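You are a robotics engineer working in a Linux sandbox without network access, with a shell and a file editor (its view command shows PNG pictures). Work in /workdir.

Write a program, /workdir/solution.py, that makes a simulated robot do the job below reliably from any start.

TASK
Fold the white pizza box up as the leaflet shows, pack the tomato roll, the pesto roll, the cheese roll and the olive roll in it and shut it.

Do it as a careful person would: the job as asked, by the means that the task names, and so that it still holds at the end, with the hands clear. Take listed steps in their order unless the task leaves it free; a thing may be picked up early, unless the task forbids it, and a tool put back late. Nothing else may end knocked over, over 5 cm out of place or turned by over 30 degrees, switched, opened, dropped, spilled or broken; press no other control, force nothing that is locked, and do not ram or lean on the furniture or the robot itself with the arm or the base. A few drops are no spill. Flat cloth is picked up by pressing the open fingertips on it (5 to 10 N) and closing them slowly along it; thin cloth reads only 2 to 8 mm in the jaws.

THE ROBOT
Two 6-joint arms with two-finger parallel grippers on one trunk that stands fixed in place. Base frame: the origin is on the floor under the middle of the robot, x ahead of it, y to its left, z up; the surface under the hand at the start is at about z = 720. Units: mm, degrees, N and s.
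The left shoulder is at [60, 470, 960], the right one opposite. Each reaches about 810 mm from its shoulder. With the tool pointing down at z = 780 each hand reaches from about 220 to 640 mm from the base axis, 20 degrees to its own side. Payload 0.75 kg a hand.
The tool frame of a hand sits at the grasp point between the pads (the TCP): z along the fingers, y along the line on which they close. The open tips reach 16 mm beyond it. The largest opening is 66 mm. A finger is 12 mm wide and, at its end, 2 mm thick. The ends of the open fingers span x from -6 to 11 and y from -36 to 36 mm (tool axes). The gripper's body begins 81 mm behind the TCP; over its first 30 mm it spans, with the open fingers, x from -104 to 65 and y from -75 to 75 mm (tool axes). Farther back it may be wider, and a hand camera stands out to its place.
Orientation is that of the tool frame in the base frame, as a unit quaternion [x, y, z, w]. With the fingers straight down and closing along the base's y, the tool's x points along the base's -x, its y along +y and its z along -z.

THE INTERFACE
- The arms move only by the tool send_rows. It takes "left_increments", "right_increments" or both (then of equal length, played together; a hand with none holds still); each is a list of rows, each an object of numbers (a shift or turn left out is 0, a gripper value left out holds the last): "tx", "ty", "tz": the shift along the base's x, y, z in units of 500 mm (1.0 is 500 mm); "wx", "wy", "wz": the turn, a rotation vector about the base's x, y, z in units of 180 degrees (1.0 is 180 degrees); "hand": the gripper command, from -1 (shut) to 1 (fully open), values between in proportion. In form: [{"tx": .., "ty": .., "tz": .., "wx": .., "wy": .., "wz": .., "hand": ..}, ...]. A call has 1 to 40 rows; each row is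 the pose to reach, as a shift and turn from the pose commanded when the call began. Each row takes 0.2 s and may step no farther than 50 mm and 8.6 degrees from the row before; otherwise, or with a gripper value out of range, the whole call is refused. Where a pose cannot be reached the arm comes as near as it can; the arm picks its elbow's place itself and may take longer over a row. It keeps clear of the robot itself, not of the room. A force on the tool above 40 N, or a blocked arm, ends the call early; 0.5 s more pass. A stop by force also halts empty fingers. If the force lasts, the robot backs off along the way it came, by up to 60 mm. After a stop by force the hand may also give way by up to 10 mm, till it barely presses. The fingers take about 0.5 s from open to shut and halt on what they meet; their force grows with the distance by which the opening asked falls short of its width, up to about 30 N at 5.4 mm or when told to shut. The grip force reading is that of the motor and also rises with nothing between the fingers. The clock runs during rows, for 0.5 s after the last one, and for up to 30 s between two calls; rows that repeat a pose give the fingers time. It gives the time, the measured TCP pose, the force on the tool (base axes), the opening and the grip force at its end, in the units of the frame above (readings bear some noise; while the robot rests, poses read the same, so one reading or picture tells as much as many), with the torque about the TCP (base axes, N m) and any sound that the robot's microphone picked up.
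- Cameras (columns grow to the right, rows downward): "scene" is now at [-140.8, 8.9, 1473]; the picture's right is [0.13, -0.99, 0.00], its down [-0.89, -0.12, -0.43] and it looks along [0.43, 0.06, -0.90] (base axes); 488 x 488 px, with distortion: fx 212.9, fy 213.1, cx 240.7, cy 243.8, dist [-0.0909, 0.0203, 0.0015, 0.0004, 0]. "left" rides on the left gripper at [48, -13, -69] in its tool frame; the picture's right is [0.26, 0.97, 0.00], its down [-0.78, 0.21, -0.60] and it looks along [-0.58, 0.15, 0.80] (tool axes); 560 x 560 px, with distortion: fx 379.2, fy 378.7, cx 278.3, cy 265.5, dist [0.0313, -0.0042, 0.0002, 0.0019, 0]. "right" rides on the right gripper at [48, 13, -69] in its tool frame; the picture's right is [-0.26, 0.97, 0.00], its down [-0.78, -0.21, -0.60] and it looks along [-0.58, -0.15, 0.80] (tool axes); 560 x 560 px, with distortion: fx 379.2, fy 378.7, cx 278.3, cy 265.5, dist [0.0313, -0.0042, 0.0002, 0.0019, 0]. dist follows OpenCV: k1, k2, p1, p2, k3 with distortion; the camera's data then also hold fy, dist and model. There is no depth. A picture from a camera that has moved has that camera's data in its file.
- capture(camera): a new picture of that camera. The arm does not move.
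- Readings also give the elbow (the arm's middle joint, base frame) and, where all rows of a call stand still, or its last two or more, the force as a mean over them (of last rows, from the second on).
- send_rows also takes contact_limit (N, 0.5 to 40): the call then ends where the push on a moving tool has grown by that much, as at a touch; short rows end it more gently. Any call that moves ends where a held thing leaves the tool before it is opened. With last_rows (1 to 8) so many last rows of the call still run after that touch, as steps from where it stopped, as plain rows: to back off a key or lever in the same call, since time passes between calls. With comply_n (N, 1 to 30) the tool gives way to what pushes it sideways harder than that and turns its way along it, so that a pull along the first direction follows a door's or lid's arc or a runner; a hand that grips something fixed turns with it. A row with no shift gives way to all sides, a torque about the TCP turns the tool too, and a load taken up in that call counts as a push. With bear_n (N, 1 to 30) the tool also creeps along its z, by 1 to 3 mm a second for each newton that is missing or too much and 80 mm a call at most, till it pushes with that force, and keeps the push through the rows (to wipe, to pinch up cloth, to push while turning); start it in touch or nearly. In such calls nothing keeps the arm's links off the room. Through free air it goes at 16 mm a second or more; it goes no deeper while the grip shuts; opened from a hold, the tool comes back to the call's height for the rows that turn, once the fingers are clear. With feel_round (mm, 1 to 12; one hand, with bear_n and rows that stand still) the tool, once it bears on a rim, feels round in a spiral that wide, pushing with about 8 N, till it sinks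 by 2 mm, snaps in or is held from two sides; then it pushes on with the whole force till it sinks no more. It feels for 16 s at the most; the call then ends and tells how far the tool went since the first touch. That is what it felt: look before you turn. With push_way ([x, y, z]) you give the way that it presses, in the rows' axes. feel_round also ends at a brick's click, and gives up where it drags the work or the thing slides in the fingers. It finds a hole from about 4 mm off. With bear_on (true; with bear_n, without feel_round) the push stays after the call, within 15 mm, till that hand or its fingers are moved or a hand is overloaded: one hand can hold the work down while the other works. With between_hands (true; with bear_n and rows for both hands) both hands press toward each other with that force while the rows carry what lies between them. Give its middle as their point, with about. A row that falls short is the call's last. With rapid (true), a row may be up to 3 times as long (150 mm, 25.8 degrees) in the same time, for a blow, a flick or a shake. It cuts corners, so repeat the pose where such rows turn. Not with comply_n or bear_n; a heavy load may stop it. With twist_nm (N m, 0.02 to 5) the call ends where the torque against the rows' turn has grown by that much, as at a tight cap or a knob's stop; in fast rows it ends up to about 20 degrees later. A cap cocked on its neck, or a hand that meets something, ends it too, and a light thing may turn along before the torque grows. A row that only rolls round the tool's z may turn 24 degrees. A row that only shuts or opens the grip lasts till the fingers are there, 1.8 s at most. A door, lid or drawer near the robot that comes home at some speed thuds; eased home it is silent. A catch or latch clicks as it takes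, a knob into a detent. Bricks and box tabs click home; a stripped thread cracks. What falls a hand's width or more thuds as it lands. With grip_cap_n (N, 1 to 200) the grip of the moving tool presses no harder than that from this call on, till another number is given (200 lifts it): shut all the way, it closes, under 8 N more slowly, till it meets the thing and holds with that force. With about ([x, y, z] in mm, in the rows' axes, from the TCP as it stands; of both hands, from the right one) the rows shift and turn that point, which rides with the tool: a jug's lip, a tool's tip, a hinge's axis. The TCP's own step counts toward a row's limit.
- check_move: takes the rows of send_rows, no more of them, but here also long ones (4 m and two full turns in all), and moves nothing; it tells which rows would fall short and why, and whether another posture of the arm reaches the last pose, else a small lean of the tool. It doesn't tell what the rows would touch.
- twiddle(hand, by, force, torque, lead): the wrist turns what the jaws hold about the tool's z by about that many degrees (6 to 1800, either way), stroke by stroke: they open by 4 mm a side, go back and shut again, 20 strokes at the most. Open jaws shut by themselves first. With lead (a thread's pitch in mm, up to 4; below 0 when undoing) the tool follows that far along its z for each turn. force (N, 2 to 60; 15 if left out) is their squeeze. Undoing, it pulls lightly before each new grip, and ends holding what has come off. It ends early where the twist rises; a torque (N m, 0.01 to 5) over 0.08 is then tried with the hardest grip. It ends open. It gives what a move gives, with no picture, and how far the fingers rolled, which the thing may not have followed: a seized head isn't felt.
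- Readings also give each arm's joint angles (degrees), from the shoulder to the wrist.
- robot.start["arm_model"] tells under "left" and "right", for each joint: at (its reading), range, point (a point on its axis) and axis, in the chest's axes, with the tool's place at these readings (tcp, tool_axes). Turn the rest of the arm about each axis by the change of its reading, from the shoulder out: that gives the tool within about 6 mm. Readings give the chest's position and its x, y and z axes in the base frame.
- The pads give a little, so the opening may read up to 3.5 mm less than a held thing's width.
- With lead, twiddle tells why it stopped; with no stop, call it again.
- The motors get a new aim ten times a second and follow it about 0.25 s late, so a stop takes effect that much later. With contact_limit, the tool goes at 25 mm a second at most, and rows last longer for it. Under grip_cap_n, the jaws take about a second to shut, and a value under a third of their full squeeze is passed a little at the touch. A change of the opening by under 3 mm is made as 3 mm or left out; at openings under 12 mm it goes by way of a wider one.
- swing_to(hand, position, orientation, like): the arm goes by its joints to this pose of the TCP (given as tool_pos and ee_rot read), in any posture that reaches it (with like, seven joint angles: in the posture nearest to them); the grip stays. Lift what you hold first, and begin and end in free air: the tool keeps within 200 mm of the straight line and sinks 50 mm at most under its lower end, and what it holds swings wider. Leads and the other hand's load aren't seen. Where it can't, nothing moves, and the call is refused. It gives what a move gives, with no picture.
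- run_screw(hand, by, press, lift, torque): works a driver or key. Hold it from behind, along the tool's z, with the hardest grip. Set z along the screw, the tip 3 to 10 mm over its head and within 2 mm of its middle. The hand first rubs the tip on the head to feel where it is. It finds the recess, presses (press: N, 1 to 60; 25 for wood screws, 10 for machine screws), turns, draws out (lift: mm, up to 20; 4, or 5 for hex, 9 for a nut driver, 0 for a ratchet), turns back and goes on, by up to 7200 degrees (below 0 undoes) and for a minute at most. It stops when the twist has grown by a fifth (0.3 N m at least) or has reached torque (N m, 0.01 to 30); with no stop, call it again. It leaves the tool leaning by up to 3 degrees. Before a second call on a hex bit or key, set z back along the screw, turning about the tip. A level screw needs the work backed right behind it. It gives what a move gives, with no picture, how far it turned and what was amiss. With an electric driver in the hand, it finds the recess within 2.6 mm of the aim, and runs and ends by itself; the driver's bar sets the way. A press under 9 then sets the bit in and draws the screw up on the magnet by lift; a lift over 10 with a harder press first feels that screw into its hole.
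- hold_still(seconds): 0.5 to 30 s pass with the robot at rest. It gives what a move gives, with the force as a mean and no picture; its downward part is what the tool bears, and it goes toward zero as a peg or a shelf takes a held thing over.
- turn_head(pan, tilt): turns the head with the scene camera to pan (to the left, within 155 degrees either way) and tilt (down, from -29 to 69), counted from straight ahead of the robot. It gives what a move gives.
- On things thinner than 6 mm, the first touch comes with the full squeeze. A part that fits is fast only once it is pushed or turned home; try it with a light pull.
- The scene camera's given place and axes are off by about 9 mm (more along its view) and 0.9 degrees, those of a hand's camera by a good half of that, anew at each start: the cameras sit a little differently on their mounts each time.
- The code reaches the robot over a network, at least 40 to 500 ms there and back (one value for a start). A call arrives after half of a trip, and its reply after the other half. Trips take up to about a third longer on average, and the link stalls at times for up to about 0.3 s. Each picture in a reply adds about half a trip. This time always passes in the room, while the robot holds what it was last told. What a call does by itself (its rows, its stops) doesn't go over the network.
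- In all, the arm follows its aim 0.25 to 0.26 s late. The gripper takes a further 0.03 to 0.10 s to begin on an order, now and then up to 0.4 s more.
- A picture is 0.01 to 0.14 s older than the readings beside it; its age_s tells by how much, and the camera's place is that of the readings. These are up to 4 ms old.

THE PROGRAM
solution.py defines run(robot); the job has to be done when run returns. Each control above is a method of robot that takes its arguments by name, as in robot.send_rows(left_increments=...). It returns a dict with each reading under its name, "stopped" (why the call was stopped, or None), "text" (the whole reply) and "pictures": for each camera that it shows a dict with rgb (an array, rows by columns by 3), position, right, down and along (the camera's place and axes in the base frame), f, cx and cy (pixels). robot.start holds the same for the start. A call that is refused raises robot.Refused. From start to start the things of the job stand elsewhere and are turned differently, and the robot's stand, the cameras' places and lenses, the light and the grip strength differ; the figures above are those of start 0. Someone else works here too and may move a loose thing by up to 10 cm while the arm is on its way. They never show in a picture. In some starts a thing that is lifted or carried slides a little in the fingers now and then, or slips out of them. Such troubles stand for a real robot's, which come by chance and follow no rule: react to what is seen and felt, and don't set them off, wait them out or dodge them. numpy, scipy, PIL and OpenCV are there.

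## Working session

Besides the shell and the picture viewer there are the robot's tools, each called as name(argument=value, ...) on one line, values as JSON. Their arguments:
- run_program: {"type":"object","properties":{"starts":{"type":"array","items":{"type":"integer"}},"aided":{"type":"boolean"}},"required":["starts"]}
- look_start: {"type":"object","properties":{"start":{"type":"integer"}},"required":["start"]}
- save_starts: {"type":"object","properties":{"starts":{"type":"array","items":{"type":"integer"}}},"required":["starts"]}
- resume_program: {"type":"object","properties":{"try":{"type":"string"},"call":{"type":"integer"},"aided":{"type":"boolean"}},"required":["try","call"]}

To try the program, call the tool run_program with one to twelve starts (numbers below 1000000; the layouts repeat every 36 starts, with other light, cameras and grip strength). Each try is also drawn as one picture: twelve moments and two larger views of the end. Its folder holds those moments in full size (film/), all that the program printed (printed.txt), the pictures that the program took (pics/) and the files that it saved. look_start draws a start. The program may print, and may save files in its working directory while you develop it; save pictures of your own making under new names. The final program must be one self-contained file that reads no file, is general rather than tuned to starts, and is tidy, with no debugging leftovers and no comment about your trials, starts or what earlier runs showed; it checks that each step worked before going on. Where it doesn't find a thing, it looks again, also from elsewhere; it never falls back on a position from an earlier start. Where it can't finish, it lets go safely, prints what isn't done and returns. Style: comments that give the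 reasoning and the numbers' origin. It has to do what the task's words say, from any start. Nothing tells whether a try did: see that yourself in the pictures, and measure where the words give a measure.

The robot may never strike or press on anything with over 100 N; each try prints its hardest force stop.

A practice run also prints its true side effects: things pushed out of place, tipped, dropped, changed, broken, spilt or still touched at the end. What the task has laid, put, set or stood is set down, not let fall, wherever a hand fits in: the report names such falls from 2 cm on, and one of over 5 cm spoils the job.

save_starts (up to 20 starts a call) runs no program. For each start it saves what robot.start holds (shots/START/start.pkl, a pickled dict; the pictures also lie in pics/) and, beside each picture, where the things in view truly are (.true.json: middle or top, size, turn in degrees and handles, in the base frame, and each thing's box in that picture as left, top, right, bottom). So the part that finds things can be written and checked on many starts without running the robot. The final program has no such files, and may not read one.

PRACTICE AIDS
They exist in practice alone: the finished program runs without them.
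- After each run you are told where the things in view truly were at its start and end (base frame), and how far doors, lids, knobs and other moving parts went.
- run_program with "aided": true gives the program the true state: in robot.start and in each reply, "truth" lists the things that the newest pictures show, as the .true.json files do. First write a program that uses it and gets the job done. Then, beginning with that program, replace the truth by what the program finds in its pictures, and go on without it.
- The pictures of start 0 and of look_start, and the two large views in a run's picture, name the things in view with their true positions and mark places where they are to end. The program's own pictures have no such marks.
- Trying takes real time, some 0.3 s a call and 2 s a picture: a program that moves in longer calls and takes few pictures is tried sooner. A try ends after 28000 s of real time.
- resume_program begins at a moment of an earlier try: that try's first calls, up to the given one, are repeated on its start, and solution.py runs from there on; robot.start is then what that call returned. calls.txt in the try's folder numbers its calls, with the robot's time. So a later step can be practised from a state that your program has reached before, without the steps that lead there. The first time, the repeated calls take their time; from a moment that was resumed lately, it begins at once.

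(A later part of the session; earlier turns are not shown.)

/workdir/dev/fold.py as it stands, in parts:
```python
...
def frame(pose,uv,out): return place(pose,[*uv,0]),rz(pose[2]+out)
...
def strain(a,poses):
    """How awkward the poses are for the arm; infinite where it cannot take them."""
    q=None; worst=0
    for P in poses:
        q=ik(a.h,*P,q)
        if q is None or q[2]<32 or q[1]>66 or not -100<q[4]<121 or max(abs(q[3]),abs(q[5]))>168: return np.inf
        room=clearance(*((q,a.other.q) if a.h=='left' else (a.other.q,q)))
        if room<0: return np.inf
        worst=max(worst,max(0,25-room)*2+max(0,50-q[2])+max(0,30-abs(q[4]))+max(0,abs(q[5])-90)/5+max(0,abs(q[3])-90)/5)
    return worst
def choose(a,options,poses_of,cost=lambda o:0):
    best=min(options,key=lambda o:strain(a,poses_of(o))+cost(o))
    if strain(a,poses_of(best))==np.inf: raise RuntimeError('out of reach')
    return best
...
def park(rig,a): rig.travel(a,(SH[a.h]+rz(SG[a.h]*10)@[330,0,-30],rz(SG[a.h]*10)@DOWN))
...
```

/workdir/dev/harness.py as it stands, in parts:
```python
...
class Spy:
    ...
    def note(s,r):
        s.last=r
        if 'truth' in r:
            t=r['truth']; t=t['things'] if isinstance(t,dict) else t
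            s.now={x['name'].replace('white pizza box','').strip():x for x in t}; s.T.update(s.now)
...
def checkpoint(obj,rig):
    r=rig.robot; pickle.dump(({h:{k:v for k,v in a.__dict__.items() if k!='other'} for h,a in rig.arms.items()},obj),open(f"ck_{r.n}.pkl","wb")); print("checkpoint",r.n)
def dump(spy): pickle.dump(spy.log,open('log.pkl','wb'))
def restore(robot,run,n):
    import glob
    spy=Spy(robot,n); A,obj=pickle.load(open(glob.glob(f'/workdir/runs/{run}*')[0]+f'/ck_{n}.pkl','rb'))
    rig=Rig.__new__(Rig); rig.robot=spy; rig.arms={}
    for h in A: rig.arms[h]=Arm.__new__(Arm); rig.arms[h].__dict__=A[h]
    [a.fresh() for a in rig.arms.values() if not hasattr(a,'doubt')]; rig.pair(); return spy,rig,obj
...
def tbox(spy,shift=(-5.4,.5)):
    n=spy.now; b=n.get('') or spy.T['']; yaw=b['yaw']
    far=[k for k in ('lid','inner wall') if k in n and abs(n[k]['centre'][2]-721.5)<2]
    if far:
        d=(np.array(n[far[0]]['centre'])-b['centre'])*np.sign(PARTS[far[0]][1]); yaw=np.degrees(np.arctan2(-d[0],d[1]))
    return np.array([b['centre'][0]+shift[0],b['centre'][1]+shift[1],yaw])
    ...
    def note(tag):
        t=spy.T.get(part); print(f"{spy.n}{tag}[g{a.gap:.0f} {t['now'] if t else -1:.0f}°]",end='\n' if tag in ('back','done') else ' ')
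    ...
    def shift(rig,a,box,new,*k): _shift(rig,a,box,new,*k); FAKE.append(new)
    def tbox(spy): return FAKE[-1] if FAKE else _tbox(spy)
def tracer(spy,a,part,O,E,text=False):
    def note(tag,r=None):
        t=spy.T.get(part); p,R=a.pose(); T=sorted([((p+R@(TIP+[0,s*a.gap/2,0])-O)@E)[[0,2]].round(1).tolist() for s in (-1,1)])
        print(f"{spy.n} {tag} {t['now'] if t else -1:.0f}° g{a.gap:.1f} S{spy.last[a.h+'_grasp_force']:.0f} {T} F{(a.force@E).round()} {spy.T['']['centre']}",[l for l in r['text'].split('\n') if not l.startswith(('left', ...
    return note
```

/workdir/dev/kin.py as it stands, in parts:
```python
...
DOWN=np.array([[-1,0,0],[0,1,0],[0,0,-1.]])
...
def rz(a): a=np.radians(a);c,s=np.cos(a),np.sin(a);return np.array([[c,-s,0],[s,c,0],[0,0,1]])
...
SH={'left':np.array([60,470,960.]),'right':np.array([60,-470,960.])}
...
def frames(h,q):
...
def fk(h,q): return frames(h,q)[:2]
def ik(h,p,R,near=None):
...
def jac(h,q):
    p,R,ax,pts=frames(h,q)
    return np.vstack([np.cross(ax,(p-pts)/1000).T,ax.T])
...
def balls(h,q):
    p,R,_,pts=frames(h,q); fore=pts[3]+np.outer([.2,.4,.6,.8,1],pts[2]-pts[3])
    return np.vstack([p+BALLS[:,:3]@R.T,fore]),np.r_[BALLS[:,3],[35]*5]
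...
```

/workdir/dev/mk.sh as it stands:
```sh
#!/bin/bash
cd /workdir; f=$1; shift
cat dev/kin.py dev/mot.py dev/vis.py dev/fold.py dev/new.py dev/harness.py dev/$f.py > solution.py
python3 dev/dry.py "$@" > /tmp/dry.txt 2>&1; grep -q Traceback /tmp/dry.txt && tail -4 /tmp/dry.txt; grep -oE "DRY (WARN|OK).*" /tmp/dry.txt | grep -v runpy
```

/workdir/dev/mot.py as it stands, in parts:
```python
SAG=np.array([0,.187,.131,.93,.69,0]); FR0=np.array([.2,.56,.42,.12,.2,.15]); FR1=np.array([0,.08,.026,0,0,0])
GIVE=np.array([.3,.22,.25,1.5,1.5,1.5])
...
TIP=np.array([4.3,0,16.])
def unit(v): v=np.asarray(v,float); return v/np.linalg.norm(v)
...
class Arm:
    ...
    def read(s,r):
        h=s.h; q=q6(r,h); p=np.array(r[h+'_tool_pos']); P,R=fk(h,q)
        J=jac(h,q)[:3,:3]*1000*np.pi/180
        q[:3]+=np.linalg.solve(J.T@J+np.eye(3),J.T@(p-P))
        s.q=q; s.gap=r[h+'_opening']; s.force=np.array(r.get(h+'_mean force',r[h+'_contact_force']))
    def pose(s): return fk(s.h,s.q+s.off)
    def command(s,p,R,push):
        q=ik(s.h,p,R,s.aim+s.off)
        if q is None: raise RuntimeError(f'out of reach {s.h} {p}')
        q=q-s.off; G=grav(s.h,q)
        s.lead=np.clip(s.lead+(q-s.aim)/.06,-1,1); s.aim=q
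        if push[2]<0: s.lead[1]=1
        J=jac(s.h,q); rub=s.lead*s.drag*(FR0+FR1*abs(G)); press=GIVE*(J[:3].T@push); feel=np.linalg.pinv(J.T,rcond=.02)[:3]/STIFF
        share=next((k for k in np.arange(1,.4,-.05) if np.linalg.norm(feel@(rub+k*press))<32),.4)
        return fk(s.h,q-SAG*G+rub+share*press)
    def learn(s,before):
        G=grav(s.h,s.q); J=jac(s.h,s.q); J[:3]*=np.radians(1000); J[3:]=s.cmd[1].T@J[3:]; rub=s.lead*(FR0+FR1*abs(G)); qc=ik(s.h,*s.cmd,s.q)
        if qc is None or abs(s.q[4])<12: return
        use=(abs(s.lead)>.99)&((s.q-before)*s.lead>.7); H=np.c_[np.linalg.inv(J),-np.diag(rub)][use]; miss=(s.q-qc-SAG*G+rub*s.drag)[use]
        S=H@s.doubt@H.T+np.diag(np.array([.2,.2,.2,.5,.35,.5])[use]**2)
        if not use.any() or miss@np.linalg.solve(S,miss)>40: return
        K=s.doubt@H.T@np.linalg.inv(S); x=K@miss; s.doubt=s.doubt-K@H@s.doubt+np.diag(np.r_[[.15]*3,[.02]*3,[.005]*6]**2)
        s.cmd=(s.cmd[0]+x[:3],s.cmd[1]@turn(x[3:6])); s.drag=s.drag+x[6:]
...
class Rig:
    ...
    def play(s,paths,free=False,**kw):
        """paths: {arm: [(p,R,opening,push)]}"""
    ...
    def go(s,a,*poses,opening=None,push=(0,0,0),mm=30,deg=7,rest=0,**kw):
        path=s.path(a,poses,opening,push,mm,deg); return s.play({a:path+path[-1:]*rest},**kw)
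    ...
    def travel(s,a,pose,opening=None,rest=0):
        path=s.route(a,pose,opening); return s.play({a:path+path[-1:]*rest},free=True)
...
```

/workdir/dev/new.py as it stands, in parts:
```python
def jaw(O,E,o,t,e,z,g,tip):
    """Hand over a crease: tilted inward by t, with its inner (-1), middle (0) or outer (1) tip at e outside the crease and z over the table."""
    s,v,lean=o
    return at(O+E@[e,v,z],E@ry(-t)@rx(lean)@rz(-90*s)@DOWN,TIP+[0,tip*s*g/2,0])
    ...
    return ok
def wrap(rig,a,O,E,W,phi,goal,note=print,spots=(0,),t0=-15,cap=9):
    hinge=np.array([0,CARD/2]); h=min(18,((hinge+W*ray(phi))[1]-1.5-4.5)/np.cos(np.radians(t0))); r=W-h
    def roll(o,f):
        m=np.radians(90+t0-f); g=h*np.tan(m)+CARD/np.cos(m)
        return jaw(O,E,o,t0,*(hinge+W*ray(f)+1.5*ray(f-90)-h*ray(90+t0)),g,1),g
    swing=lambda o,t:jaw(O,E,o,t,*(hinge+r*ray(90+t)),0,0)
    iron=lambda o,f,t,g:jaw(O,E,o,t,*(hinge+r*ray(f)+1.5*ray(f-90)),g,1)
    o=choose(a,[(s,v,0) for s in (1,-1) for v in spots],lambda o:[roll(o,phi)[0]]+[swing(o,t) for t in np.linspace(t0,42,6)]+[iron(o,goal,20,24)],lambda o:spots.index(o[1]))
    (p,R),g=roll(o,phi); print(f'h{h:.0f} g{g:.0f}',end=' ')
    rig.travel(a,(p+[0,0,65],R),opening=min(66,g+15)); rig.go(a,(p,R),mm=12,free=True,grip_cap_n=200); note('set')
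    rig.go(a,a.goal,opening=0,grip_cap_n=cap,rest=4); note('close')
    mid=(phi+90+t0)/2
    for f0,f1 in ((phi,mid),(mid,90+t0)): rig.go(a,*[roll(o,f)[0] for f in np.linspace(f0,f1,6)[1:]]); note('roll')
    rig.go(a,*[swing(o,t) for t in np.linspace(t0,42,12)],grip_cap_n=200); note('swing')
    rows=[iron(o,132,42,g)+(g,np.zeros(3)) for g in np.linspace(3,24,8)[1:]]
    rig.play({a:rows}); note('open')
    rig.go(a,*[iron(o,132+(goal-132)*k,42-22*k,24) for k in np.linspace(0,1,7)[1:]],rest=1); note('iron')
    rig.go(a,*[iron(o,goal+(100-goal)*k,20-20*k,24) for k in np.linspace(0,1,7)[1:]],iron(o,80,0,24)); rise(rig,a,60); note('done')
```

resume_program(try="018_start35", call=38, aided=true)

```text
start 35: the program ran to its end; ended at 233 s after 74 calls; force stops 6, the hardest at 46 N; side effects: none; picture: runs/027_start35/film.png
truly, at the start (base frame, mm): white pizza box middle [417.0, 109.0, 721.0], turned 4.0 degrees; tomato roll middle [300.0, -289.0, 742.0], turned 177.0 degrees; white pizza box inside top [417.0, 111.0, 723.0], turned 4.0 degrees; pesto roll middle [390.0, -294.0, 742.0], turned -103.0 degrees; cheese roll middle [306.0, -193.0, 742.0], turned -23.0 degrees; olive roll middle [396.0, -198.0, 742.0], turned 57.0 degrees; white pizza box left side middle [293.0, 100.0, 721.0], turned to 0.0 degrees (shut 90.0, open 0.0); white pizza box left front ear middle [302.0, -19.0, 721.0], turned to -0.0 degrees (shut 90.0, open 0.0); white pizza box front wall middle [426.0, -10.0, 721.0], turned to -0.0 degrees (shut 90.0, open 0.0); white pizza box wall top middle [428.0, -39.0, 721.0], turned to -0.0 degrees (shut 90.0, open 0.0); white pizza box inner wall middle [430.0, -67.0, 721.0], turned to -0.0 degrees (shut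 90.0, open 0.0); white pizza box left back ear middle [284.0, 219.0, 721.0], turned to 0.0 degrees (shut 90.0, open 0.0); white pizza box back wall middle [409.0, 229.0, 721.0], turned to -0.0 degrees (shut 90.0, open 0.0); serving board middle [348.0, -243.0, 726.0], turned 177.0 degrees; white pizza box right side middle [542.0, 119.0, 721.0], turned to 0.0 degrees (shut 90.0, open 0.0); white pizza box right front ear middle [550.0, -1.0, 721.0], turned to -0.0 degrees (shut 90.0, open 0.0)
truly, at the end (base frame, mm): white pizza box middle [473.0, 259.0, 722.0], turned -2.0 degrees; tomato roll middle [300.0, -289.0, 742.0], turned 177.0 degrees; white pizza box inside top [474.0, 261.0, 723.0], turned -2.0 degrees; pesto roll middle [390.0, -294.0, 742.0], turned -103.0 degrees; cheese roll middle [306.0, -193.0, 742.0], turned -23.0 degrees; olive roll middle [396.0, -198.0, 742.0], turned 57.0 degrees; white pizza box left side middle [349.0, 264.0, 722.0], turned to 0.0 degrees (shut 90.0, open 0.0); white pizza box left front ear middle [344.0, 144.0, 722.0], turned to 0.0 degrees (shut 90.0, open 0.0); white pizza box front wall middle [469.0, 140.0, 722.0], turned to 0.0 degrees (shut 90.0, open 0.0); white pizza box wall top middle [468.0, 111.0, 722.0], turned to -0.0 degrees (shut 90.0, open 0.0); white pizza box left back ear middle [354.0, 383.0, 722.0], turned to 0.1 degrees (shut 90.0, open 0.0); white pizza box inner wall middle [467.0, 82.0, 722.0], turned to -0.0 degrees (shut 90.0, open 0.0); white pizza box back wall middle [478.0, 379.0, 721.0], turned to -0.0 degrees (shut 90.0, open 0.0); white pizza box right side middle [598.0, 254.0, 722.0], turned to 0.2 degrees (shut 90.0, open 0.0); serving board middle [348.0, -243.0, 726.0], turned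 177.0 degrees; white pizza box right front ear middle [593.0, 134.0, 722.0], turned to 0.0 degrees (shut 90.0, open 0.0)
truly, parts that move: white pizza box left side turns from 90 (shut) to 0 (open) degrees: 0 at the start, 0 to 13.2 on the way, 0 at the end; white pizza box left front ear turns from 90 (shut) to 0 (open) degrees: -0 at the start, -0 to -0 on the way, 0 at the end; white pizza box front wall turns from 90 (shut) to 0 (open) degrees: -0 at the start, -0 to 0.1 on the way, 0 at the end; white pizza box wall top turns from 90 (shut) to 0 (open) degrees: -0 at the start, -0 to -0 on the way, -0 at the end; white pizza box inner wall turns from 90 (shut) to 0 (open) degrees: -0 at the start, -0 to -0 on the way, -0 at the end; white pizza box left back ear turns from 90 (shut) to 0 (open) degrees: 0 at the start, 0 to 0.1 on the way, 0.1 at the end; white pizza box back wall turns from 90 (shut) to 0 (open) degrees: -0 at the start, -0 to 0.1 on the way, -0 at the end; white pizza box right side turns from 90 (shut) to 0 (open) degrees: 0 at the start, 0 to 0.2 on the way, 0.2 at the end
left side 4.2 14 7
STOPPED stopped in row 3 (left hand): the force on the tool passed its limit at 46 N (the readings are from after the stop); the commanded pose is now the measured one
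66 set 0° g65.7 S1 [[-2.6, 4.2], [63.0, 0.2]] F[ 2. -1.  6.] [427.0, 270.0, 722.0] 
67 close 0° g49.0 S0 [[5.5, 3.4], [54.4, 0.5]] F[ 5. -2. 14.] [426.0, 269.0, 722.0] 
68 t9 0° g47.1 S0 [[4.7, 3.6], [51.3, 10.5]] F[13. -9. 19.] [426.0, 269.0, 722.0] 
-- right side 2.4 14 7
73 set 0° g66.1 S2 [[2.6, 4.1], [68.7, 2.9]] F[-16.   5.  21.] [433.0, 268.0, 721.0] 
74 close 0° g50.2 S5 [[11.8, 4.2], [62.0, 3.5]] F[ 3. -1. 19.] [441.0, 267.0, 721.0] 
75 t9 0° g48.6 S3 [[17.8, 3.9], [65.7, 11.8]] F[ 7. -1. 20.] [446.0, 266.0, 721.0] 
-- left side 2.4 14 7
STOPPED stopped in row 4 (left hand): the force on the tool passed its limit at 40 N (the readings are from after the stop); the commanded pose is now the measured one
80 set 0° g65.4 S2 [[-10.1, 3.8], [55.2, 0.4]] F[ 15. -15.  30.] [447.0, 264.0, 722.0] 
81 close 0° g55.9 S6 [[-6.0, 3.9], [49.9, 0.8]] F[-1.  1. 10.] [445.0, 264.0, 721.0] 
82 t9 13° g55.1 S5 [[-6.6, 3.8], [47.8, 12.3]] F[16. -9. 21.] [446.0, 264.0, 721.0] 
-- right side 3.2 9 5
87 set 0° g66.1 S0 [[-0.3, 4.2], [65.8, 1.9]] F[-17.   5.  16.] [451.0, 264.0, 721.0] 
88 close 0° g48.6 S3 [[10.3, 4.3], [58.9, 2.9]] F[-6.  2. 15.] [459.0, 262.0, 721.0] 
89 t9 0° g48.6 S3 [[12.3, 4.2], [60.3, 11.7]] F[11. -3. 17.] [461.0, 262.0, 721.0] 
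-- left side 3.2 9 5
94 set 0° g65.7 S1 [[-4.4, 4.0], [61.2, 0.6]] F[ 11. -10.  17.] [457.0, 263.0, 722.0] 
95 close 0° g54.0 S6 [[-0.3, 3.8], [53.6, 0.7]] F[ 8. -8. 11.] [455.0, 262.0, 721.0] 
96 t9 -0° g50.5 S0 [[-0.6, 3.8], [49.4, 11.3]] F[13. -8. 12.] [456.0, 261.0, 721.0] 
-- right side 3.2 18 10
101 set 0° g66.1 S1 [[0.8, 4.1], [66.9, 2.5]] F[-21.   6.  22.] [462.0, 261.0, 721.0] 
102 close 0° g50.5 S6 [[9.1, 4.1], [59.6, 2.8]] F[-15.   4.  21.] [470.0, 260.0, 721.0] 
103 t9 0° g48.6 S3 [[14.3, 4.1], [62.2, 12.4]] F[ 6. -1. 24.] [475.0, 259.0, 721.0] 
-- left side 3.2 18 10
STOPPED stopped in row 4 (left hand): the force on the tool passed its limit at 42 N (the readings are from after the stop); the commanded pose is now the measured one
108 set 0° g65.7 S2 [[-4.9, 4.0], [60.7, 0.5]] F[ 14. -13.  35.] [471.0, 259.0, 722.0] 
109 close -0° g49.4 S5 [[2.5, 3.1], [51.8, 0.3]] F[ 5. -5. 19.] [470.0, 259.0, 722.0] 
110 t9 11° g49.0 S5 [[1.1, 3.3], [49.6, 10.2]] F[ 17. -11.  23.] [471.0, 259.0, 721.0] 
checkpoint 112
```

```bash
cd /workdir; cat runs/027*/printed.txt | head -32
```

```text
-- right side 3.2 14 7
STOPPED stopped in row 5 (left hand): the force on the tool passed its limit at 40 N (the readings are from after the stop); the commanded pose is now the measured one
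45 set 0° g64.2 S0 [[-3.0, 5.2], [61.1, 1.9]] F[-28.   8.  22.] [426.0, 271.0, 722.0] 
46 close -0° g49.0 S4 [[6.1, 4.1], [55.1, 1.8]] F[-10.   3.  13.] [430.0, 270.0, 721.0] 
47 t9 0° g48.6 S3 [[8.1, 4.0], [56.1, 11.5]] F[ 7. -2. 20.] [431.0, 271.0, 721.0] 
-- left side 3.2 14 7
STOPPED stopped in row 4 (left hand): the force on the tool passed its limit at 41 N (the readings are from after the stop); the commanded pose is now the measured one
52 set 0° g66.1 S1 [[-4.3, 3.7], [61.7, 0.2]] F[ 13. -16.  35.] [427.0, 270.0, 722.0] 
53 close 0° g52.1 S6 [[1.0, 3.4], [53.0, 0.4]] F[ 3. -4. 13.] [425.0, 270.0, 722.0] 
54 t9 12° g51.7 S6 [[0.3, 3.7], [51.4, 11.5]] F[14. -8. 18.] [425.0, 270.0, 721.0] 
-- right side 4.2 14 7
STOPPED stopped in row 4 (left hand): the force on the tool passed its limit at 40 N (the readings are from after the stop); the commanded pose is now the measured one
59 set 0° g63.5 S0 [[-4.4, 6.3], [59.0, 2.0]] F[-29.   8.  23.] [428.0, 270.0, 722.0] 
60 close -0° g47.1 S0 [[7.2, 4.0], [54.2, 1.4]] F[-14.   4.  13.] [428.0, 270.0, 721.0] 
61 t9 -0° g48.3 S3 [[10.0, 4.3], [57.7, 12.2]] F[ 7.  1. 21.] [430.0, 270.0, 721.0] 
-- left side 4.2 14 7
STOPPED stopped in row 3 (left hand): the force on the tool passed its limit at 46 N (the readings are from after the stop); the commanded pose is now the measured one
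66 set 0° g65.7 S1 [[-2.6, 4.2], [63.0, 0.2]] F[ 2. -1.  6.] [427.0, 270.0, 722.0] 
67 close 0° g49.0 S0 [[5.5, 3.4], [54.4, 0.5]] F[ 5. -2. 14.] [426.0, 269.0, 722.0] 
68 t9 0° g47.1 S0 [[4.7, 3.6], [51.3, 10.5]] F[13. -9. 19.] [426.0, 269.0, 722.0] 
-- right side 2.4 14 7
73 set 0° g66.1 S2 [[2.6, 4.1], [68.7, 2.9]] F[-16.   5.  21.] [433.0, 268.0, 721.0] 
74 close 0° g50.2 S5 [[11.8, 4.2], [62.0, 3.5]] F[ 3. -1. 19.] [441.0, 267.0, 721.0] 
75 t9 0° g48.6 S3 [[17.8, 3.9], [65.7, 11.8]] F[ 7. -1. 20.] [446.0, 266.0, 721.0] 
-- left side 2.4 14 7
STOPPED stopped in row 4 (left hand): the force on the tool passed its limit at 40 N (the readings are from after the stop); the commanded pose is now the measured one
80 set 0° g65.4 S2 [[-10.1, 3.8], [55.2, 0.4]] F[ 15. -15.  30.] [447.0, 264.0, 722.0] 
81 close 0° g55.9 S6 [[-6.0, 3.9], [49.9, 0.8]] F[-1.  1. 10.] [445.0, 264.0, 721.0] 
82 t9 13° g55.1 S5 [[-6.6, 3.8], [47.8, 12.3]] F[16. -9. 21.] [446.0, 264.0, 721.0] 
-- right side 3.2 9 5
87 set 0° g66.1 S0 [[-0.3, 4.2], [65.8, 1.9]] F[-17.   5.  16.] [451.0, 264.0, 721.0] 
88 close 0° g48.6 S3 [[10.3, 4.3], [58.9, 2.9]] F[-6.  2. 15.] [459.0, 262.0, 721.0] 
```

```bash
cd /workdir; python3 - <<'E'
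import re
s=open('dev/mot.py').read()
a=s.index("        if push[2]<0: s.lead[1]=1"); b=s.index("    def learn")
s=s[:a]+"""        return fk(s.h,q-SAG*G+s.lead*s.drag*(FR0+FR1*abs(G))+GIVE*(jac(s.h,q)[:3].T@push))
"""+s[b:]
open('dev/mot.py','w').write(s)
s=open('dev/new.py').read()
a=s.index("def nip"); b=s.index("def wrap")
s=s[:a]+'''def slant(a,pose,up):
    p,R=pose; return p+.8*up*unit(np.r_[p[:2]-SH[a.h][:2],0])+[0,0,up],R
def land(rig,a,pose,opening,force):
    p,R=slant(a,pose,24); rig.travel(a,(p+[0,0,45],R),opening=opening); rig.go(a,(p,R),mm=15,free=True,grip_cap_n=200)
    rig.go(a,slant(a,pose,7),mm=8,free=True); rig.go(a,pose,mm=4); return rig.go(a,pose,push=(0,0,-force),rest=1)
def nip(rig,a,O,E,W,note=print,spots=(0,),top=42,D=4,cap=7,bear=12,step=3.):
    g=min(66,W+D+9); t0=-np.degrees(step/g); held=W+D-1; e=-D+(g-held)/2
    o=choose(a,[(s,v,0) for s in (1,-1) for v in spots],lambda o:[slant(a,jaw(O,E,o,t0,-D,CARD,g,-1),24)]+[jaw(O,E,o,t,e,CARD,held,-1) for t in np.linspace(0,top,5)],lambda o:spots.index(o[1]))
    press=(0,0,-abs(bear)); kw=dict(bear_n=bear,push_way=[0,0,-1]) if bear>0 else {}
    land(rig,a,jaw(O,E,o,t0,-D,CARD,g,-1),g,abs(bear)); note('set')
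    rig.go(a,a.goal,opening=W-7,rest=7,grip_cap_n=cap,push=press); note('close')
    p,R=a.pose(); held=a.gap; e,_,z=(p+R@(TIP+[0,-o[0]*held/2,0])-O)@E
    for t1 in ([top] if top<15 else [10,top]):
        rig.go(a,*[jaw(O,E,o,t,e,z,held,-1) for t in np.linspace(t0,t1,int((t1-t0)/2.5)+1)[1:]],push=press,**kw); note(f't{t1}'); t0=t1
    ok=a.gap>W-5.5
    rig.go(a,a.goal,opening=min(66,held+10),rest=1,grip_cap_n=200); a.doubt[2,2]=50
    p,R=a.goal; rig.go(a,(p+[0,0,70],R),mm=15,free=True)
    return ok
'''+s[b:]
open('dev/new.py','w').write(s)
E
cat > dev/e16.py <<'E'
def run(robot):
    spy,rig,b=restore(robot,'018',38); L=rig.arms['left']; R=rig.arms['right']
    try:
        park(rig,R)
        for p in ([330,350,950.],[450,200,900],[350,300,850]): rig.travel(L,(np.array(p),rz(p[2]-900)@DOWN))
        for step,bear,cap,top in ((3,12,7,9),(3,-12,7,9),(2.2,-12,7,9),(3,-12,7,42)):
          for part,uv,out,spots in (('right side',(99,0),0,(50,0)),('left side',(-99,0),180,(50,0))):
            O,E=frame(tbox(spy),uv,out); print('--',part,step,bear,cap)
            ok=nip(rig,L,O,E,51.2,tracer(spy,L,part,O,E),spots,top=top,D=5,cap=cap,bear=bear,step=step)
            if ok and top>20:
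                O,E=frame(tbox(spy),uv,out)
                try: wrap(rig,L,O,E,51.2,spy.T[part]['now'],160,tracer(spy,L,part,O,E),spots,t0=-10)
                except RuntimeError as e: print(e)
        checkpoint(b,rig)
    finally: dump(spy)
E
dev/mk.sh e16 018 38
```

```text
DRY OK 78 calls 130 s
```

resume_program(try="018_start35", call=38, aided=true)

```text
start 35: the program ran to its end; ended at 248 s after 78 calls; force stops 2, the hardest at 44 N; side effects: none; picture: runs/028_start35/film.png
truly, at the start (base frame, mm): white pizza box middle [417.0, 109.0, 721.0], turned 4.0 degrees; tomato roll middle [300.0, -289.0, 742.0], turned 177.0 degrees; white pizza box inside top [417.0, 111.0, 723.0], turned 4.0 degrees; pesto roll middle [390.0, -294.0, 742.0], turned -103.0 degrees; cheese roll middle [306.0, -193.0, 742.0], turned -23.0 degrees; olive roll middle [396.0, -198.0, 742.0], turned 57.0 degrees; white pizza box left side middle [293.0, 100.0, 721.0], turned to 0.0 degrees (shut 90.0, open 0.0); white pizza box left front ear middle [302.0, -19.0, 721.0], turned to -0.0 degrees (shut 90.0, open 0.0); white pizza box front wall middle [426.0, -10.0, 721.0], turned to -0.0 degrees (shut 90.0, open 0.0); white pizza box wall top middle [428.0, -39.0, 721.0], turned to -0.0 degrees (shut 90.0, open 0.0); white pizza box inner wall middle [430.0, -67.0, 721.0], turned to -0.0 degrees (shut 90.0, open 0.0); white pizza box left back ear middle [284.0, 219.0, 721.0], turned to 0.0 degrees (shut 90.0, open 0.0); white pizza box back wall middle [409.0, 229.0, 721.0], turned to -0.0 degrees (shut 90.0, open 0.0); serving board middle [348.0, -243.0, 726.0], turned 177.0 degrees; white pizza box right side middle [542.0, 119.0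, 721.0], turned to 0.0 degrees (shut 90.0, open 0.0); white pizza box right front ear middle [550.0, -1.0, 721.0], turned to -0.0 degrees (shut 90.0, open 0.0)
truly, at the end (base frame, mm): white pizza box middle [397.0, 276.0, 722.0], turned -5.0 degrees; tomato roll middle [300.0, -289.0, 742.0], turned 177.0 degrees; white pizza box inside top [397.0, 277.0, 723.0], turned -5.0 degrees; pesto roll middle [390.0, -294.0, 742.0], turned -103.0 degrees; cheese roll middle [306.0, -193.0, 742.0], turned -23.0 degrees; olive roll middle [396.0, -198.0, 742.0], turned 57.0 degrees; white pizza box left side middle [273.0, 287.0, 722.0], turned to 0.0 degrees (shut 90.0, open 0.0); white pizza box left front ear middle [262.0, 167.0, 722.0], turned to 0.0 degrees (shut 90.0, open 0.0); white pizza box front wall middle [386.0, 156.0, 722.0], turned to 0.0 degrees (shut 90.0, open 0.0); white pizza box wall top middle [383.0, 128.0, 722.0], turned to -0.0 degrees (shut 90.0, open 0.0); white pizza box inner wall middle [381.0, 99.0, 722.0], turned to -0.0 degrees (shut 90.0, open 0.0); white pizza box left back ear middle [283.0, 406.0, 722.0], turned to 0.0 degrees (shut 90.0, open 0.0); white pizza box back wall middle [408.0, 395.0, 722.0], turned to -0.0 degrees (shut 90.0, open 0.0); white pizza box right side middle [521.0, 264.0, 722.0], turned to 0.0 degrees (shut 90.0, open 0.0); white pizza box right front ear middle [510.0, 145.0, 722.0], turned to 0.1 degrees (shut 90.0, open 0.0); serving board middle [348.0, -243.0, 726.0], turned 177.0 degrees
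truly, parts that move: white pizza box left side turns from 90 (shut) to 0 (open) degrees: 0 at the start, 0 to 12.5 on the way, 0 at the end; white pizza box left front ear turns from 90 (shut) to 0 (open) degrees: -0 at the start, -0 to -0 on the way, 0 at the end; white pizza box front wall turns from 90 (shut) to 0 (open) degrees: -0 at the start, -0 to -0 on the way, 0 at the end; white pizza box wall top turns from 90 (shut) to 0 (open) degrees: -0 at the start, -0 to -0 on the way, -0 at the end; white pizza box inner wall turns from 90 (shut) to 0 (open) degrees: -0 at the start, -0 to -0 on the way, -0 at the end; white pizza box left back ear turns from 90 (shut) to 0 (open) degrees: 0 at the start, 0 to 0.1 on the way, 0 at the end; white pizza box back wall turns from 90 (shut) to 0 (open) degrees: -0 at the start, -0 to -0 on the way, -0 at the end; white pizza box right side turns from 90 (shut) to 0 (open) degrees: 0 at the start, 0 to 0.9 on the way, 0 at the end
in row 2 (left hand): the force on the tool passed its limit at 44 N (the readings are from after the stop); the commanded pose is now the measured one
-- right side 3 -12 7
65 set 0° g64.2 S0 [[-3.4, 4.6], [60.8, 2.0]] F[19. -5.  1.] [422.0, 272.0, 721.0] 
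66 close 0° g50.9 S6 [[-0.2, 4.4], [50.7, 2.0]] F[ 8. -2.  4.] [425.0, 272.0, 721.0] 
67 t9 0° g44.8 S0 [[-2.1, 4.5], [42.3, 10.8]] F[19. -4.  2.] [420.0, 272.0, 721.0] 
-- left side 3 -12 7
74 set 0° g65.0 S0 [[-3.5, 3.4], [61.5, 0.3]] F[-4.  5. 17.] [413.0, 273.0, 722.0] 
75 close 0° g54.7 S6 [[-0.2, 3.4], [54.4, 0.6]] F[-6.  3. 15.] [411.0, 273.0, 722.0] 
76 t9 12° g53.6 S6 [[0.6, 3.4], [53.6, 11.7]] F[11. -8. 17.] [410.0, 273.0, 721.0] 
-- right side 2.2 -12 7
83 set 0° g63.8 S0 [[-5.5, 4.3], [58.2, 2.1]] F[22. -6.  0.] [410.0, 274.0, 721.0] 
84 close 0° g52.1 S6 [[-2.8, 4.5], [49.3, 2.4]] F[ 8. -2.  3.] [412.0, 274.0, 721.0] 
85 t9 1° g44.5 S0 [[-4.9, 4.8], [39.1, 10.9]] F[17. -4.  3.] [408.0, 274.0, 721.0] 
-- left side 2.2 -12 7
92 set 0° g65.4 S0 [[-4.2, 3.2], [61.2, 0.9]] F[-7.  5. 22.] [404.0, 274.0, 722.0] 
93 close -0° g55.5 S6 [[-0.8, 3.4], [54.7, 1.3]] F[-4. -1. 17.] [402.0, 274.0, 722.0] 
94 t9 1° g53.6 S0 [[-0.4, 3.7], [52.6, 11.9]] F[ 6. -6. 13.] [401.0, 274.0, 721.0] 
-- right side 3 -12 7
101 set 1° g66.1 S1 [[-3.9, 4.3], [62.2, 1.9]] F[17. -6.  1.] [404.0, 274.0, 721.0] 
102 close 1° g50.9 S6 [[1.0, 4.4], [51.8, 2.0]] F[ 7. -3.  4.] [406.0, 274.0, 721.0] 
103 t10 -0° g44.8 S0 [[-1.3, 4.6], [42.9, 11.6]] F[17. -5.  3.] [401.0, 275.0, 721.0] 
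104 t42 0° g43.3 S0 [[-2.1, 4.5], [30.7, 32.8]] F[-0.  2. 19.] [402.0, 274.0, 722.0] 
-- left side 3 -12 7
STOPPED ["left hand out of reach, approached as far as the arm can: row 1 (row 1: the arm would meet the robot's body; short by 8.0 mm and 1.0 degrees)"]
111 set 0° g65.0 S0 [[-5.0, 3.3], [59.9, 0.1]] F[-3.  3. 14.] [399.0, 275.0, 722.0] 
STOPPED ["left hand out of reach, approached as far as the arm can: row 1 (row 1: the arm would meet the robot's body; short by 10.0 mm and 2.0 degrees)"]
112 close 0° g55.9 S6 [[-1.9, 3.3], [53.9, 0.5]] F[-6.  4. 13.] [397.0, 275.0, 722.0] 
113 t10 0° g46.4 S2 [[0.3, 3.4], [46.0, 11.1]] F[-2. -0. 26.] [396.0, 275.0, 722.0] 
114 t42 0° g42.6 S0 [[0.9, 4.1], [33.2, 31.9]] F[ 9. -3. 26.] [395.0, 276.0, 722.0] 
STOPPED stopped in row 2 (left hand): the force on the tool passed its limit at 44 N (the readings are from after the stop); the commanded pose is now the measured one
checkpoint 116
```

```bash
cd /workdir; cat runs/028*/printed.txt | head -24
```

```text
-- right side 3 12 7
47 set 0° g66.1 S0 [[-4.9, 4.5], [61.2, 1.9]] F[25. -8. -0.] [426.0, 271.0, 721.0] 
48 close 0° g46.0 S5 [[2.3, 4.4], [48.2, 2.3]] F[13. -4.  3.] [425.0, 272.0, 721.0] 
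49 t9 -0° g45.2 S3 [[2.2, 4.3], [46.8, 11.2]] F[ 5. -1. 23.] [425.0, 272.0, 721.0] 
-- left side 3 12 7
56 set 0° g65.0 S0 [[-3.6, 3.5], [61.3, 0.5]] F[-5.  7. 17.] [423.0, 272.0, 722.0] 
57 close 0° g54.7 S6 [[-0.1, 3.2], [54.5, 0.4]] F[-5.  3. 16.] [421.0, 272.0, 722.0] 
58 t9 12° g53.6 S6 [[0.4, 3.5], [53.3, 11.6]] F[12. -9. 21.] [421.0, 272.0, 721.0] 
STOPPED stopped in row 2 (left hand): the force on the tool passed its limit at 44 N (the readings are from after the stop); the commanded pose is now the measured one
-- right side 3 -12 7
65 set 0° g64.2 S0 [[-3.4, 4.6], [60.8, 2.0]] F[19. -5.  1.] [422.0, 272.0, 721.0] 
66 close 0° g50.9 S6 [[-0.2, 4.4], [50.7, 2.0]] F[ 8. -2.  4.] [425.0, 272.0, 721.0] 
67 t9 0° g44.8 S0 [[-2.1, 4.5], [42.3, 10.8]] F[19. -4.  2.] [420.0, 272.0, 721.0] 
-- left side 3 -12 7
74 set 0° g65.0 S0 [[-3.5, 3.4], [61.5, 0.3]] F[-4.  5. 17.] [413.0, 273.0, 722.0] 
75 close 0° g54.7 S6 [[-0.2, 3.4], [54.4, 0.6]] F[-6.  3. 15.] [411.0, 273.0, 722.0] 
76 t9 12° g53.6 S6 [[0.6, 3.4], [53.6, 11.7]] F[11. -8. 17.] [410.0, 273.0, 721.0] 
-- right side 2.2 -12 7
83 set 0° g63.8 S0 [[-5.5, 4.3], [58.2, 2.1]] F[22. -6.  0.] [410.0, 274.0, 721.0] 
84 close 0° g52.1 S6 [[-2.8, 4.5], [49.3, 2.4]] F[ 8. -2.  3.] [412.0, 274.0, 721.0] 
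85 t9 1° g44.5 S0 [[-4.9, 4.8], [39.1, 10.9]] F[17. -4.  3.] [408.0, 274.0, 721.0] 
-- left side 2.2 -12 7
92 set 0° g65.4 S0 [[-4.2, 3.2], [61.2, 0.9]] F[-7.  5. 22.] [404.0, 274.0, 722.0] 
93 close -0° g55.5 S6 [[-0.8, 3.4], [54.7, 1.3]] F[-4. -1. 17.] [402.0, 274.0, 722.0] 
```

```bash
cd /workdir; python3 - <<'E'
s=open('dev/new.py').read()
a=s.index("def slant"); b=s.index("def land")
s=s[:a]+'''def slant(a,pose,up):
    """The pose from which shoulder and elbow both turn downward to reach this one."""
    p,R=pose; q=ik(a.h,p,R)
    if q is None: return pose
    _,_,ax,pts=frames(a.h,q); d=np.cross(ax[1],pts[3]-pts[1])+np.cross(ax[2],pts[3]-pts[2])
    return p+d*up/d[2],R
'''+s[b:]
a=s.index("    rig.go(a,a.goal,opening=min(66,held+10)"); b=s.index("    return ok")
s=s[:a]+'''    held=a.gap; wide=min(66,held+12)
    rig.play({a:[jaw(O,E,o,top,e,z,g,-1)+(g,np.array(press)*k) for g,k in zip(np.linspace(held,wide,5)[1:],(.5,.2,0,0))]},grip_cap_n=200); a.doubt[2,2]=50
    p,R=a.goal; rig.go(a,(p+[0,0,8],R),mm=4); rig.go(a,(p+[0,0,70],R),mm=15,free=True)
'''+s[b:]
open('dev/new.py','w').write(s)
s=open('dev/fold.py').read()
s=s.replace("        if room<0: return np.inf\n","        c,r=balls(a.h,q); room=min(room,(np.hypot(np.maximum(c[:,0]-185,0),np.maximum(c[:,2]-833,0))-r).min()-16)\n        if room<0: return np.inf\n")
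open('dev/fold.py','w').write(s)
E
cat > dev/e16.py <<'E'
def run(robot):
    spy,rig,b=restore(robot,'018',38); L=rig.arms['left']; R=rig.arms['right']
    try:
        park(rig,R)
        for p in ([330,350,950.],[450,200,900],[350,300,850]): rig.travel(L,(np.array(p),rz(p[2]-900)@DOWN))
        drag(rig,L,tbox(spy),np.array([400,350,tbox(spy)[2]]))
        for part,uv,out,spots in (('right side',(99,0),0,(30,0)),('left side',(-99,0),180,(0,-30))):
            for i in range(3):
                O,E=frame(tbox(spy),uv,out); print('--',part)
                if nip(rig,L,O,E,51.2,tracer(spy,L,part,O,E),spots,D=5,cap=7,bear=-14,step=3.2): break
            checkpoint(b,rig)
            O,E=frame(tbox(spy),uv,out); wrap(rig,L,O,E,51.2,max(18,spy.T[part]['now']),160,tracer(spy,L,part,O,E),spots,t0=-12)
            if out==0: shift(rig,L,tbox(spy),np.array([470,280,0]),1)
        checkpoint(b,rig)
    finally: dump(spy)
E
cat >> dev/harness.py <<'E'
if os.getcwd()=='/tmp/dry':
    _drag=drag
    def drag(rig,a,box,new,*k): _drag(rig,a,box,new,*k); FAKE.append(new)
E
dev/mk.sh e16 018 38
```

```text
DRY WARN call 17 left {'jump'} [  23.   37.  125. -149.   19.   73.]
DRY WARN call 28 left {'jump'} [  23.   37.  124. -149.   19.   73.]
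DRY WARN call 39 left {'jump'} [  23.   37.  124. -149.   19.   73.]
DRY WARN call 49 left {'limit5', 'jump'} [  18.   27.  135. -160.   23.  259.]
DRY WARN call 50 left {'limit5'} [  18.   28.  136. -161.   26.  261.]
DRY WARN call 51 left {'limit5', 'jump'} [ 16.  26. 125. -28.   7. 126.]
DRY OK 103 calls 194 s
```

```bash
cd /workdir; sed -i 's/np.array(\[400,350,tbox(spy)\[2\]\])/np.array([392,262,tbox(spy)[2]])/; s/np.array(\[470,280,0\])/np.array([450,300,0])/' dev/e16.py; dev/mk.sh e16 018 38; tail -3 /tmp/dry.txt | cut -c1-200
```

```text
DRY WARN call 48 left {'jump'} [  40.   31.  124. -117.   23.   54.]
DRY OK 101 calls 183 s
139 done 0° g24.0 S0 [[-15.6, 100.5], [8.4, 100.5]] F[  2.  -2. -10.] [426.0, 271.0, 722.0] 
checkpoint 139
DRY OK 101 calls 183 s
```

resume_program(try="018_start35", call=38, aided=true)

```text
start 35: the program crashed; ended at 259 s after 80 calls; force stops 0; side effects: none; picture: runs/029_start35/film.png
truly, at the start (base frame, mm): white pizza box middle [417.0, 109.0, 721.0], turned 4.0 degrees; tomato roll middle [300.0, -289.0, 742.0], turned 177.0 degrees; white pizza box inside top [417.0, 111.0, 723.0], turned 4.0 degrees; pesto roll middle [390.0, -294.0, 742.0], turned -103.0 degrees; cheese roll middle [306.0, -193.0, 742.0], turned -23.0 degrees; olive roll middle [396.0, -198.0, 742.0], turned 57.0 degrees; white pizza box left side middle [293.0, 100.0, 721.0], turned to 0.0 degrees (shut 90.0, open 0.0); white pizza box left front ear middle [302.0, -19.0, 721.0], turned to -0.0 degrees (shut 90.0, open 0.0); white pizza box front wall middle [426.0, -10.0, 721.0], turned to -0.0 degrees (shut 90.0, open 0.0); white pizza box wall top middle [428.0, -39.0, 721.0], turned to -0.0 degrees (shut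 90.0, open 0.0); white pizza box inner wall middle [430.0, -67.0, 721.0], turned to -0.0 degrees (shut 90.0, open 0.0); white pizza box left back ear middle [284.0, 219.0, 721.0], turned to 0.0 degrees (shut 90.0, open 0.0); white pizza box back wall middle [409.0, 229.0, 721.0], turned to -0.0 degrees (shut 90.0, open 0.0); serving board middle [348.0, -243.0, 726.0], turned 177.0 degrees; white pizza box right side middle [542.0, 119.0, 721.0], turned to 0.0 degrees (shut 90.0, open 0.0); white pizza box right front ear middle [550.0, -1.0, 721.0], turned to -0.0 degrees (shut 90.0, open 0.0)
truly, at the end (base frame, mm): white pizza box middle [411.0, 265.0, 721.0], turned -4.0 degrees; tomato roll middle [300.0, -289.0, 742.0], turned 177.0 degrees; white pizza box inside top [411.0, 266.0, 723.0], turned -4.0 degrees; pesto roll middle [390.0, -294.0, 742.0], turned -103.0 degrees; cheese roll middle [306.0, -193.0, 742.0], turned -23.0 degrees; olive roll middle [396.0, -198.0, 742.0], turned 57.0 degrees; white pizza box left side middle [289.0, 274.0, 733.0], turned to 26.2 degrees (shut 90.0, open 0.0); white pizza box left back ear middle [298.0, 393.0, 733.0], turned to 0.0 degrees (shut 90.0, open 0.0); white pizza box left front ear middle [281.0, 154.0, 733.0], turned to 0.0 degrees (shut 90.0, open 0.0); white pizza box back wall middle [420.0, 384.0, 722.0], turned to 0.0 degrees (shut 90.0, open 0.0); white pizza box front wall middle [402.0, 145.0, 722.0], turned to 0.0 degrees (shut 90.0, open 0.0); white pizza box wall top middle [400.0, 116.0, 722.0], turned to -0.0 degrees (shut 90.0, open 0.0); white pizza box left lid wing middle [314.0, 510.0, 722.0], turned to 0.0 degrees (shut 90.0, open 0.0); white pizza box inner wall middle [398.0, 88.0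, 722.0], turned to -0.0 degrees (shut 90.0, open 0.0); white pizza box right side middle [535.0, 255.0, 722.0], turned to 0.2 degrees (shut 90.0, open 0.0); white pizza box lid middle [428.0, 498.0, 722.0], turned to -0.0 degrees (shut 90.0, open 0.0)
truly, parts that move: white pizza box left side turns from 90 (shut) to 0 (open) degrees: 0 at the start, 0 to 58 on the way, 26.2 at the end; white pizza box left front ear turns from 90 (shut) to 0 (open) degrees: -0 at the start, -0 to -0 on the way, 0 at the end; white pizza box front wall turns from 90 (shut) to 0 (open) degrees: -0 at the start, -0 to -0 on the way, 0 at the end; white pizza box wall top turns from 90 (shut) to 0 (open) degrees: -0 at the start, -0 to -0 on the way, -0 at the end; white pizza box inner wall turns from 90 (shut) to 0 (open) degrees: -0 at the start, -0 to -0 on the way, -0 at the end; white pizza box left back ear turns from 90 (shut) to 0 (open) degrees: 0 at the start, 0 to 0 on the way, 0 at the end; white pizza box back wall turns from 90 (shut) to 0 (open) degrees: -0 at the start, -0 to -0 on the way, 0 at the end; white pizza box right side turns from 90 (shut) to 0 (open) degrees: 0 at the start, 0 to 0.3 on the way, 0.2 at the end
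5, 31.9]] F[-1.  5. 17.] [418.0, 263.0, 721.0] 
checkpoint 80
h12 g26 82 set 0° g40.7 S0 [[13.7, 11.6], [53.5, 3.0]] F[-27.   9.   6.] [419.0, 263.0, 722.0] 
83 close 0° g0.0 S10 [[36.6, 7.5], [36.6, 7.5]] F[-22.   8.   5.] [417.0, 263.0, 722.0] 
84 roll 0° g0.0 S11 [[28.4, 28.5], [28.4, 28.5]] F[ 32. -10.  -7.] [417.0, 263.0, 722.0] 
85 roll 0° g0.0 S10 [[8.8, 40.4], [8.8, 40.4]] F[ 27. -10.  -6.] [417.0, 263.0, 722.0] 
86 swing 0° g0.0 S11 [[-27.9, 29.6], [-27.9, 29.6]] F[ 5. -1.  5.] [417.0, 263.0, 722.0] 
87 open 0° g24.3 S0 [[-44.2, 14.4], [-26.1, 30.5]] F[ 5. -2.  4.] [417.0, 263.0, 722.0] 
88 iron 0° g24.3 S0 [[-58.3, 7.6], [-35.5, 16.0]] F[-13.   7.   5.] [417.0, 263.0, 722.0] 
90 done 0° g24.3 S0 [[-14.8, 100.4], [9.5, 100.5]] F[-4.  0. -9.] [417.0, 263.0, 722.0] 
-- left side
101 set 0° g64.2 S0 [[-3.9, 3.5], [60.2, 0.2]] F[-3.  3. 21.] [417.0, 263.0, 721.0] 
102 close 0° g56.2 S6 [[-1.4, 3.3], [54.7, 0.3]] F[-2.  2. 20.] [414.0, 264.0, 721.0] 
103 t10 14° g55.5 S6 [[-1.4, 3.6], [53.3, 12.9]] F[10. -4. 20.] [414.0, 264.0, 721.0] 
104 t42 9° g44.1 S0 [[-1.4, 4.4], [32.2, 33.0]] F[12. -3. 21.] [414.0, 264.0, 721.0] 
-- left side
112 set 9° g64.6 S0 [[-4.8, 3.5], [59.8, 0.3]] F[-5.  2. 16.] [414.0, 264.0, 721.0] 
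113 close 9° g55.5 S6 [[-1.1, 3.5], [54.4, 0.6]] F[-6.  4. 17.] [411.0, 264.0, 721.0] 
114 t10 23° g54.3 S6 [[-0.2, 3.7], [53.3, 12.7]] F[11. -5. 21.] [410.0, 265.0, 721.0] 
115 t42 58° g50.9 S7 [[-0.6, 4.5], [37.8, 37.9]] F[18. -6. 26.] [411.0, 265.0, 721.0] 
checkpoint 118
Traceback (most recent call last):
  File "solution.py", line 475, in run
    O,E=frame(tbox(spy),uv,out); wrap(rig,L,O,E,51.2,max(18,spy.T[part]['now']),160,tracer(spy,L,part,O,E),spots,t0=-12)
                                 ~~~~^^^^^^^^^^^^^^^^^^^^^^^^^^^^^^^^^^^^^^^^^^^^^^^^^^^^^^^^^^^^^^^^^^^^^^^^^^^^^^^^^^^
  File "solution.py", line 384, in wrap
    o=choose(a,[(s,v,0) for s in (1,-1) for v in spots],lambda o:[roll(o,phi)[0]]+[swing(o,t) for t in np.linspace(t0,42,6)]+[iron(o,goal,20,24)],lambda o:spots.index(o[1]))
  File "solution.py", line 305, in choose
    if strain(a,poses_of(best))==np.inf: raise RuntimeError('out of reach')
                                         ^^^^^^^^^^^^^^^^^^^^^^^^^^^^^^^^^^
RuntimeError: out of reach
```

```bash
cd /workdir; cat runs/029*/printed.txt | head -20
```

```text
-- right side
52 set 0° g65.4 S0 [[-3.8, 3.9], [61.6, 1.2]] F[16. -7. 21.] [411.0, 264.0, 722.0] 
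53 close 0° g61.9 S5 [[-2.0, 3.9], [59.8, 1.4]] F[ 6. -2. 20.] [412.0, 264.0, 721.0] 
54 t10 0° g44.8 S0 [[-1.6, 4.5], [42.7, 11.3]] F[13. -4.  6.] [413.0, 264.0, 721.0] 
55 t42 0° g42.9 S0 [[-2.0, 5.0], [30.7, 32.8]] F[ 2.  3. 18.] [413.0, 264.0, 721.0] 
-- right side
63 set 0° g65.0 S0 [[-4.0, 4.2], [60.9, 1.2]] F[18. -7. 19.] [413.0, 264.0, 722.0] 
64 close 0° g57.4 S6 [[-0.1, 3.9], [57.3, 1.3]] F[11. -4. 19.] [415.0, 264.0, 721.0] 
65 t10 0° g43.7 S0 [[-0.5, 4.4], [42.7, 11.0]] F[16. -6.  6.] [415.0, 264.0, 721.0] 
66 t42 0° g42.2 S0 [[-0.9, 4.8], [31.2, 32.2]] F[ 3.  2. 16.] [415.0, 264.0, 721.0] 
-- right side
74 set 0° g64.2 S0 [[-4.0, 4.0], [60.2, 1.1]] F[17. -6. 20.] [415.0, 263.0, 722.0] 
75 close 0° g58.1 S5 [[-0.6, 4.0], [57.5, 1.4]] F[11. -4. 18.] [417.0, 263.0, 721.0] 
76 t10 0° g43.7 S0 [[-0.6, 4.5], [42.6, 11.2]] F[17. -6.  5.] [417.0, 263.0, 721.0] 
77 t42 0° g41.0 S0 [[-0.6, 5.1], [30.5, 31.9]] F[-1.  5. 17.] [418.0, 263.0, 721.0] 
checkpoint 80
h12 g26 82 set 0° g40.7 S0 [[13.7, 11.6], [53.5, 3.0]] F[-27.   9.   6.] [419.0, 263.0, 722.0] 
83 close 0° g0.0 S10 [[36.6, 7.5], [36.6, 7.5]] F[-22.   8.   5.] [417.0, 263.0, 722.0] 
84 roll 0° g0.0 S11 [[28.4, 28.5], [28.4, 28.5]] F[ 32. -10.  -7.] [417.0, 263.0, 722.0] 
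85 roll 0° g0.0 S10 [[8.8, 40.4], [8.8, 40.4]] F[ 27. -10.  -6.] [417.0, 263.0, 722.0] 
```

```bash
cd /workdir; python3 - <<'E'
s=open('dev/new.py').read()
a=s.index("def nip"); b=s.index("def wrap")
s=s[:a]+'''def nip(rig,a,O,E,W,phi,note=print,spots=(0,),top=42,cap=9,force=14,step=3.2):
    edge=W*np.cos(np.radians(phi))+1.5*np.sin(np.radians(phi)); held=edge+2; g=min(66,held+13); t0=-np.degrees(step/held) if phi<4 else -1
    first=lambda o:jaw(O,E,o,t0,edge+4,CARD+g*np.sin(np.radians(t0)),g,1)
    o=choose(a,[(s,v,0) for s in (1,-1) for v in spots],lambda o:[slant(a,first(o),24),first(o)]+[jaw(O,E,o,t,-4,CARD,held,-1) for t in np.linspace(0,top,8)],lambda o:spots.index(o[1]))
    press=(0,0,-force); land(rig,a,first(o),g,force); note('set')
    rig.go(a,a.goal,opening=edge+.5,rest=2,push=press); note('close')
    p,R=a.pose(); held=a.gap; e,_,z=(p+R@(TIP+[0,-o[0]*held/2,0])-O)@E
    rig.go(a,a.goal,a.goal,a.goal,*[jaw(O,E,o,t,e,z,held,-1) for t in np.r_[t0+1,t0+2.5,np.linspace(2,top,13)]],push=press,opening=W-9,grip_cap_n=cap); note('top')
    ok=a.gap>W-6; held=a.gap; wide=min(66,held+12)
    rig.play({a:[jaw(O,E,o,top,e,z,g,-1)+(g,np.array(press)*k) for g,k in zip(np.linspace(held,wide,5)[1:],(.5,.2,0,0))]},grip_cap_n=200)
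    p,R=a.goal; rig.go(a,(p+[0,0,8],R),(p+[0,0,70],R),mm=12,free=True)
    return ok
'''+s[b:]
open('dev/new.py','w').write(s)
E
cat > dev/e16.py <<'E'
def run(robot):
    spy,rig,b=restore(robot,'018',38); L=rig.arms['left']; R=rig.arms['right']
    try:
        park(rig,R)
        for p in ([330,350,950.],[450,200,900],[350,300,850]): rig.travel(L,(np.array(p),rz(p[2]-900)@DOWN))
        drag(rig,L,tbox(spy),np.array([385,262,tbox(spy)[2]]))
        for part,uv,out,spots in (('right side',(99,0),0,(30,0)),('left side',(-99,0),180,(0,-30))):
            for i in range(3):
                O,E=frame(tbox(spy),uv,out); print('--',part); phi=spy.T[part]['now']
                if phi>16: break
                nip(rig,L,O,E,51.2,phi,tracer(spy,L,part,O,E),spots)
            checkpoint(b,rig)
            O,E=frame(tbox(spy),uv,out); wrap(rig,L,O,E,51.2,max(18,spy.T[part]['now']),160,tracer(spy,L,part,O,E),spots,t0=-12)
            if out==0: shift(rig,L,tbox(spy),np.array([450,300,0]),1)
        checkpoint(b,rig)
    finally: dump(spy)
E
dev/mk.sh e16 018 38
```

```text
DRY WARN call 42 left {'jump'} [  41.   30.  125. -117.   24.   56.]
DRY OK 89 calls 170 s
```

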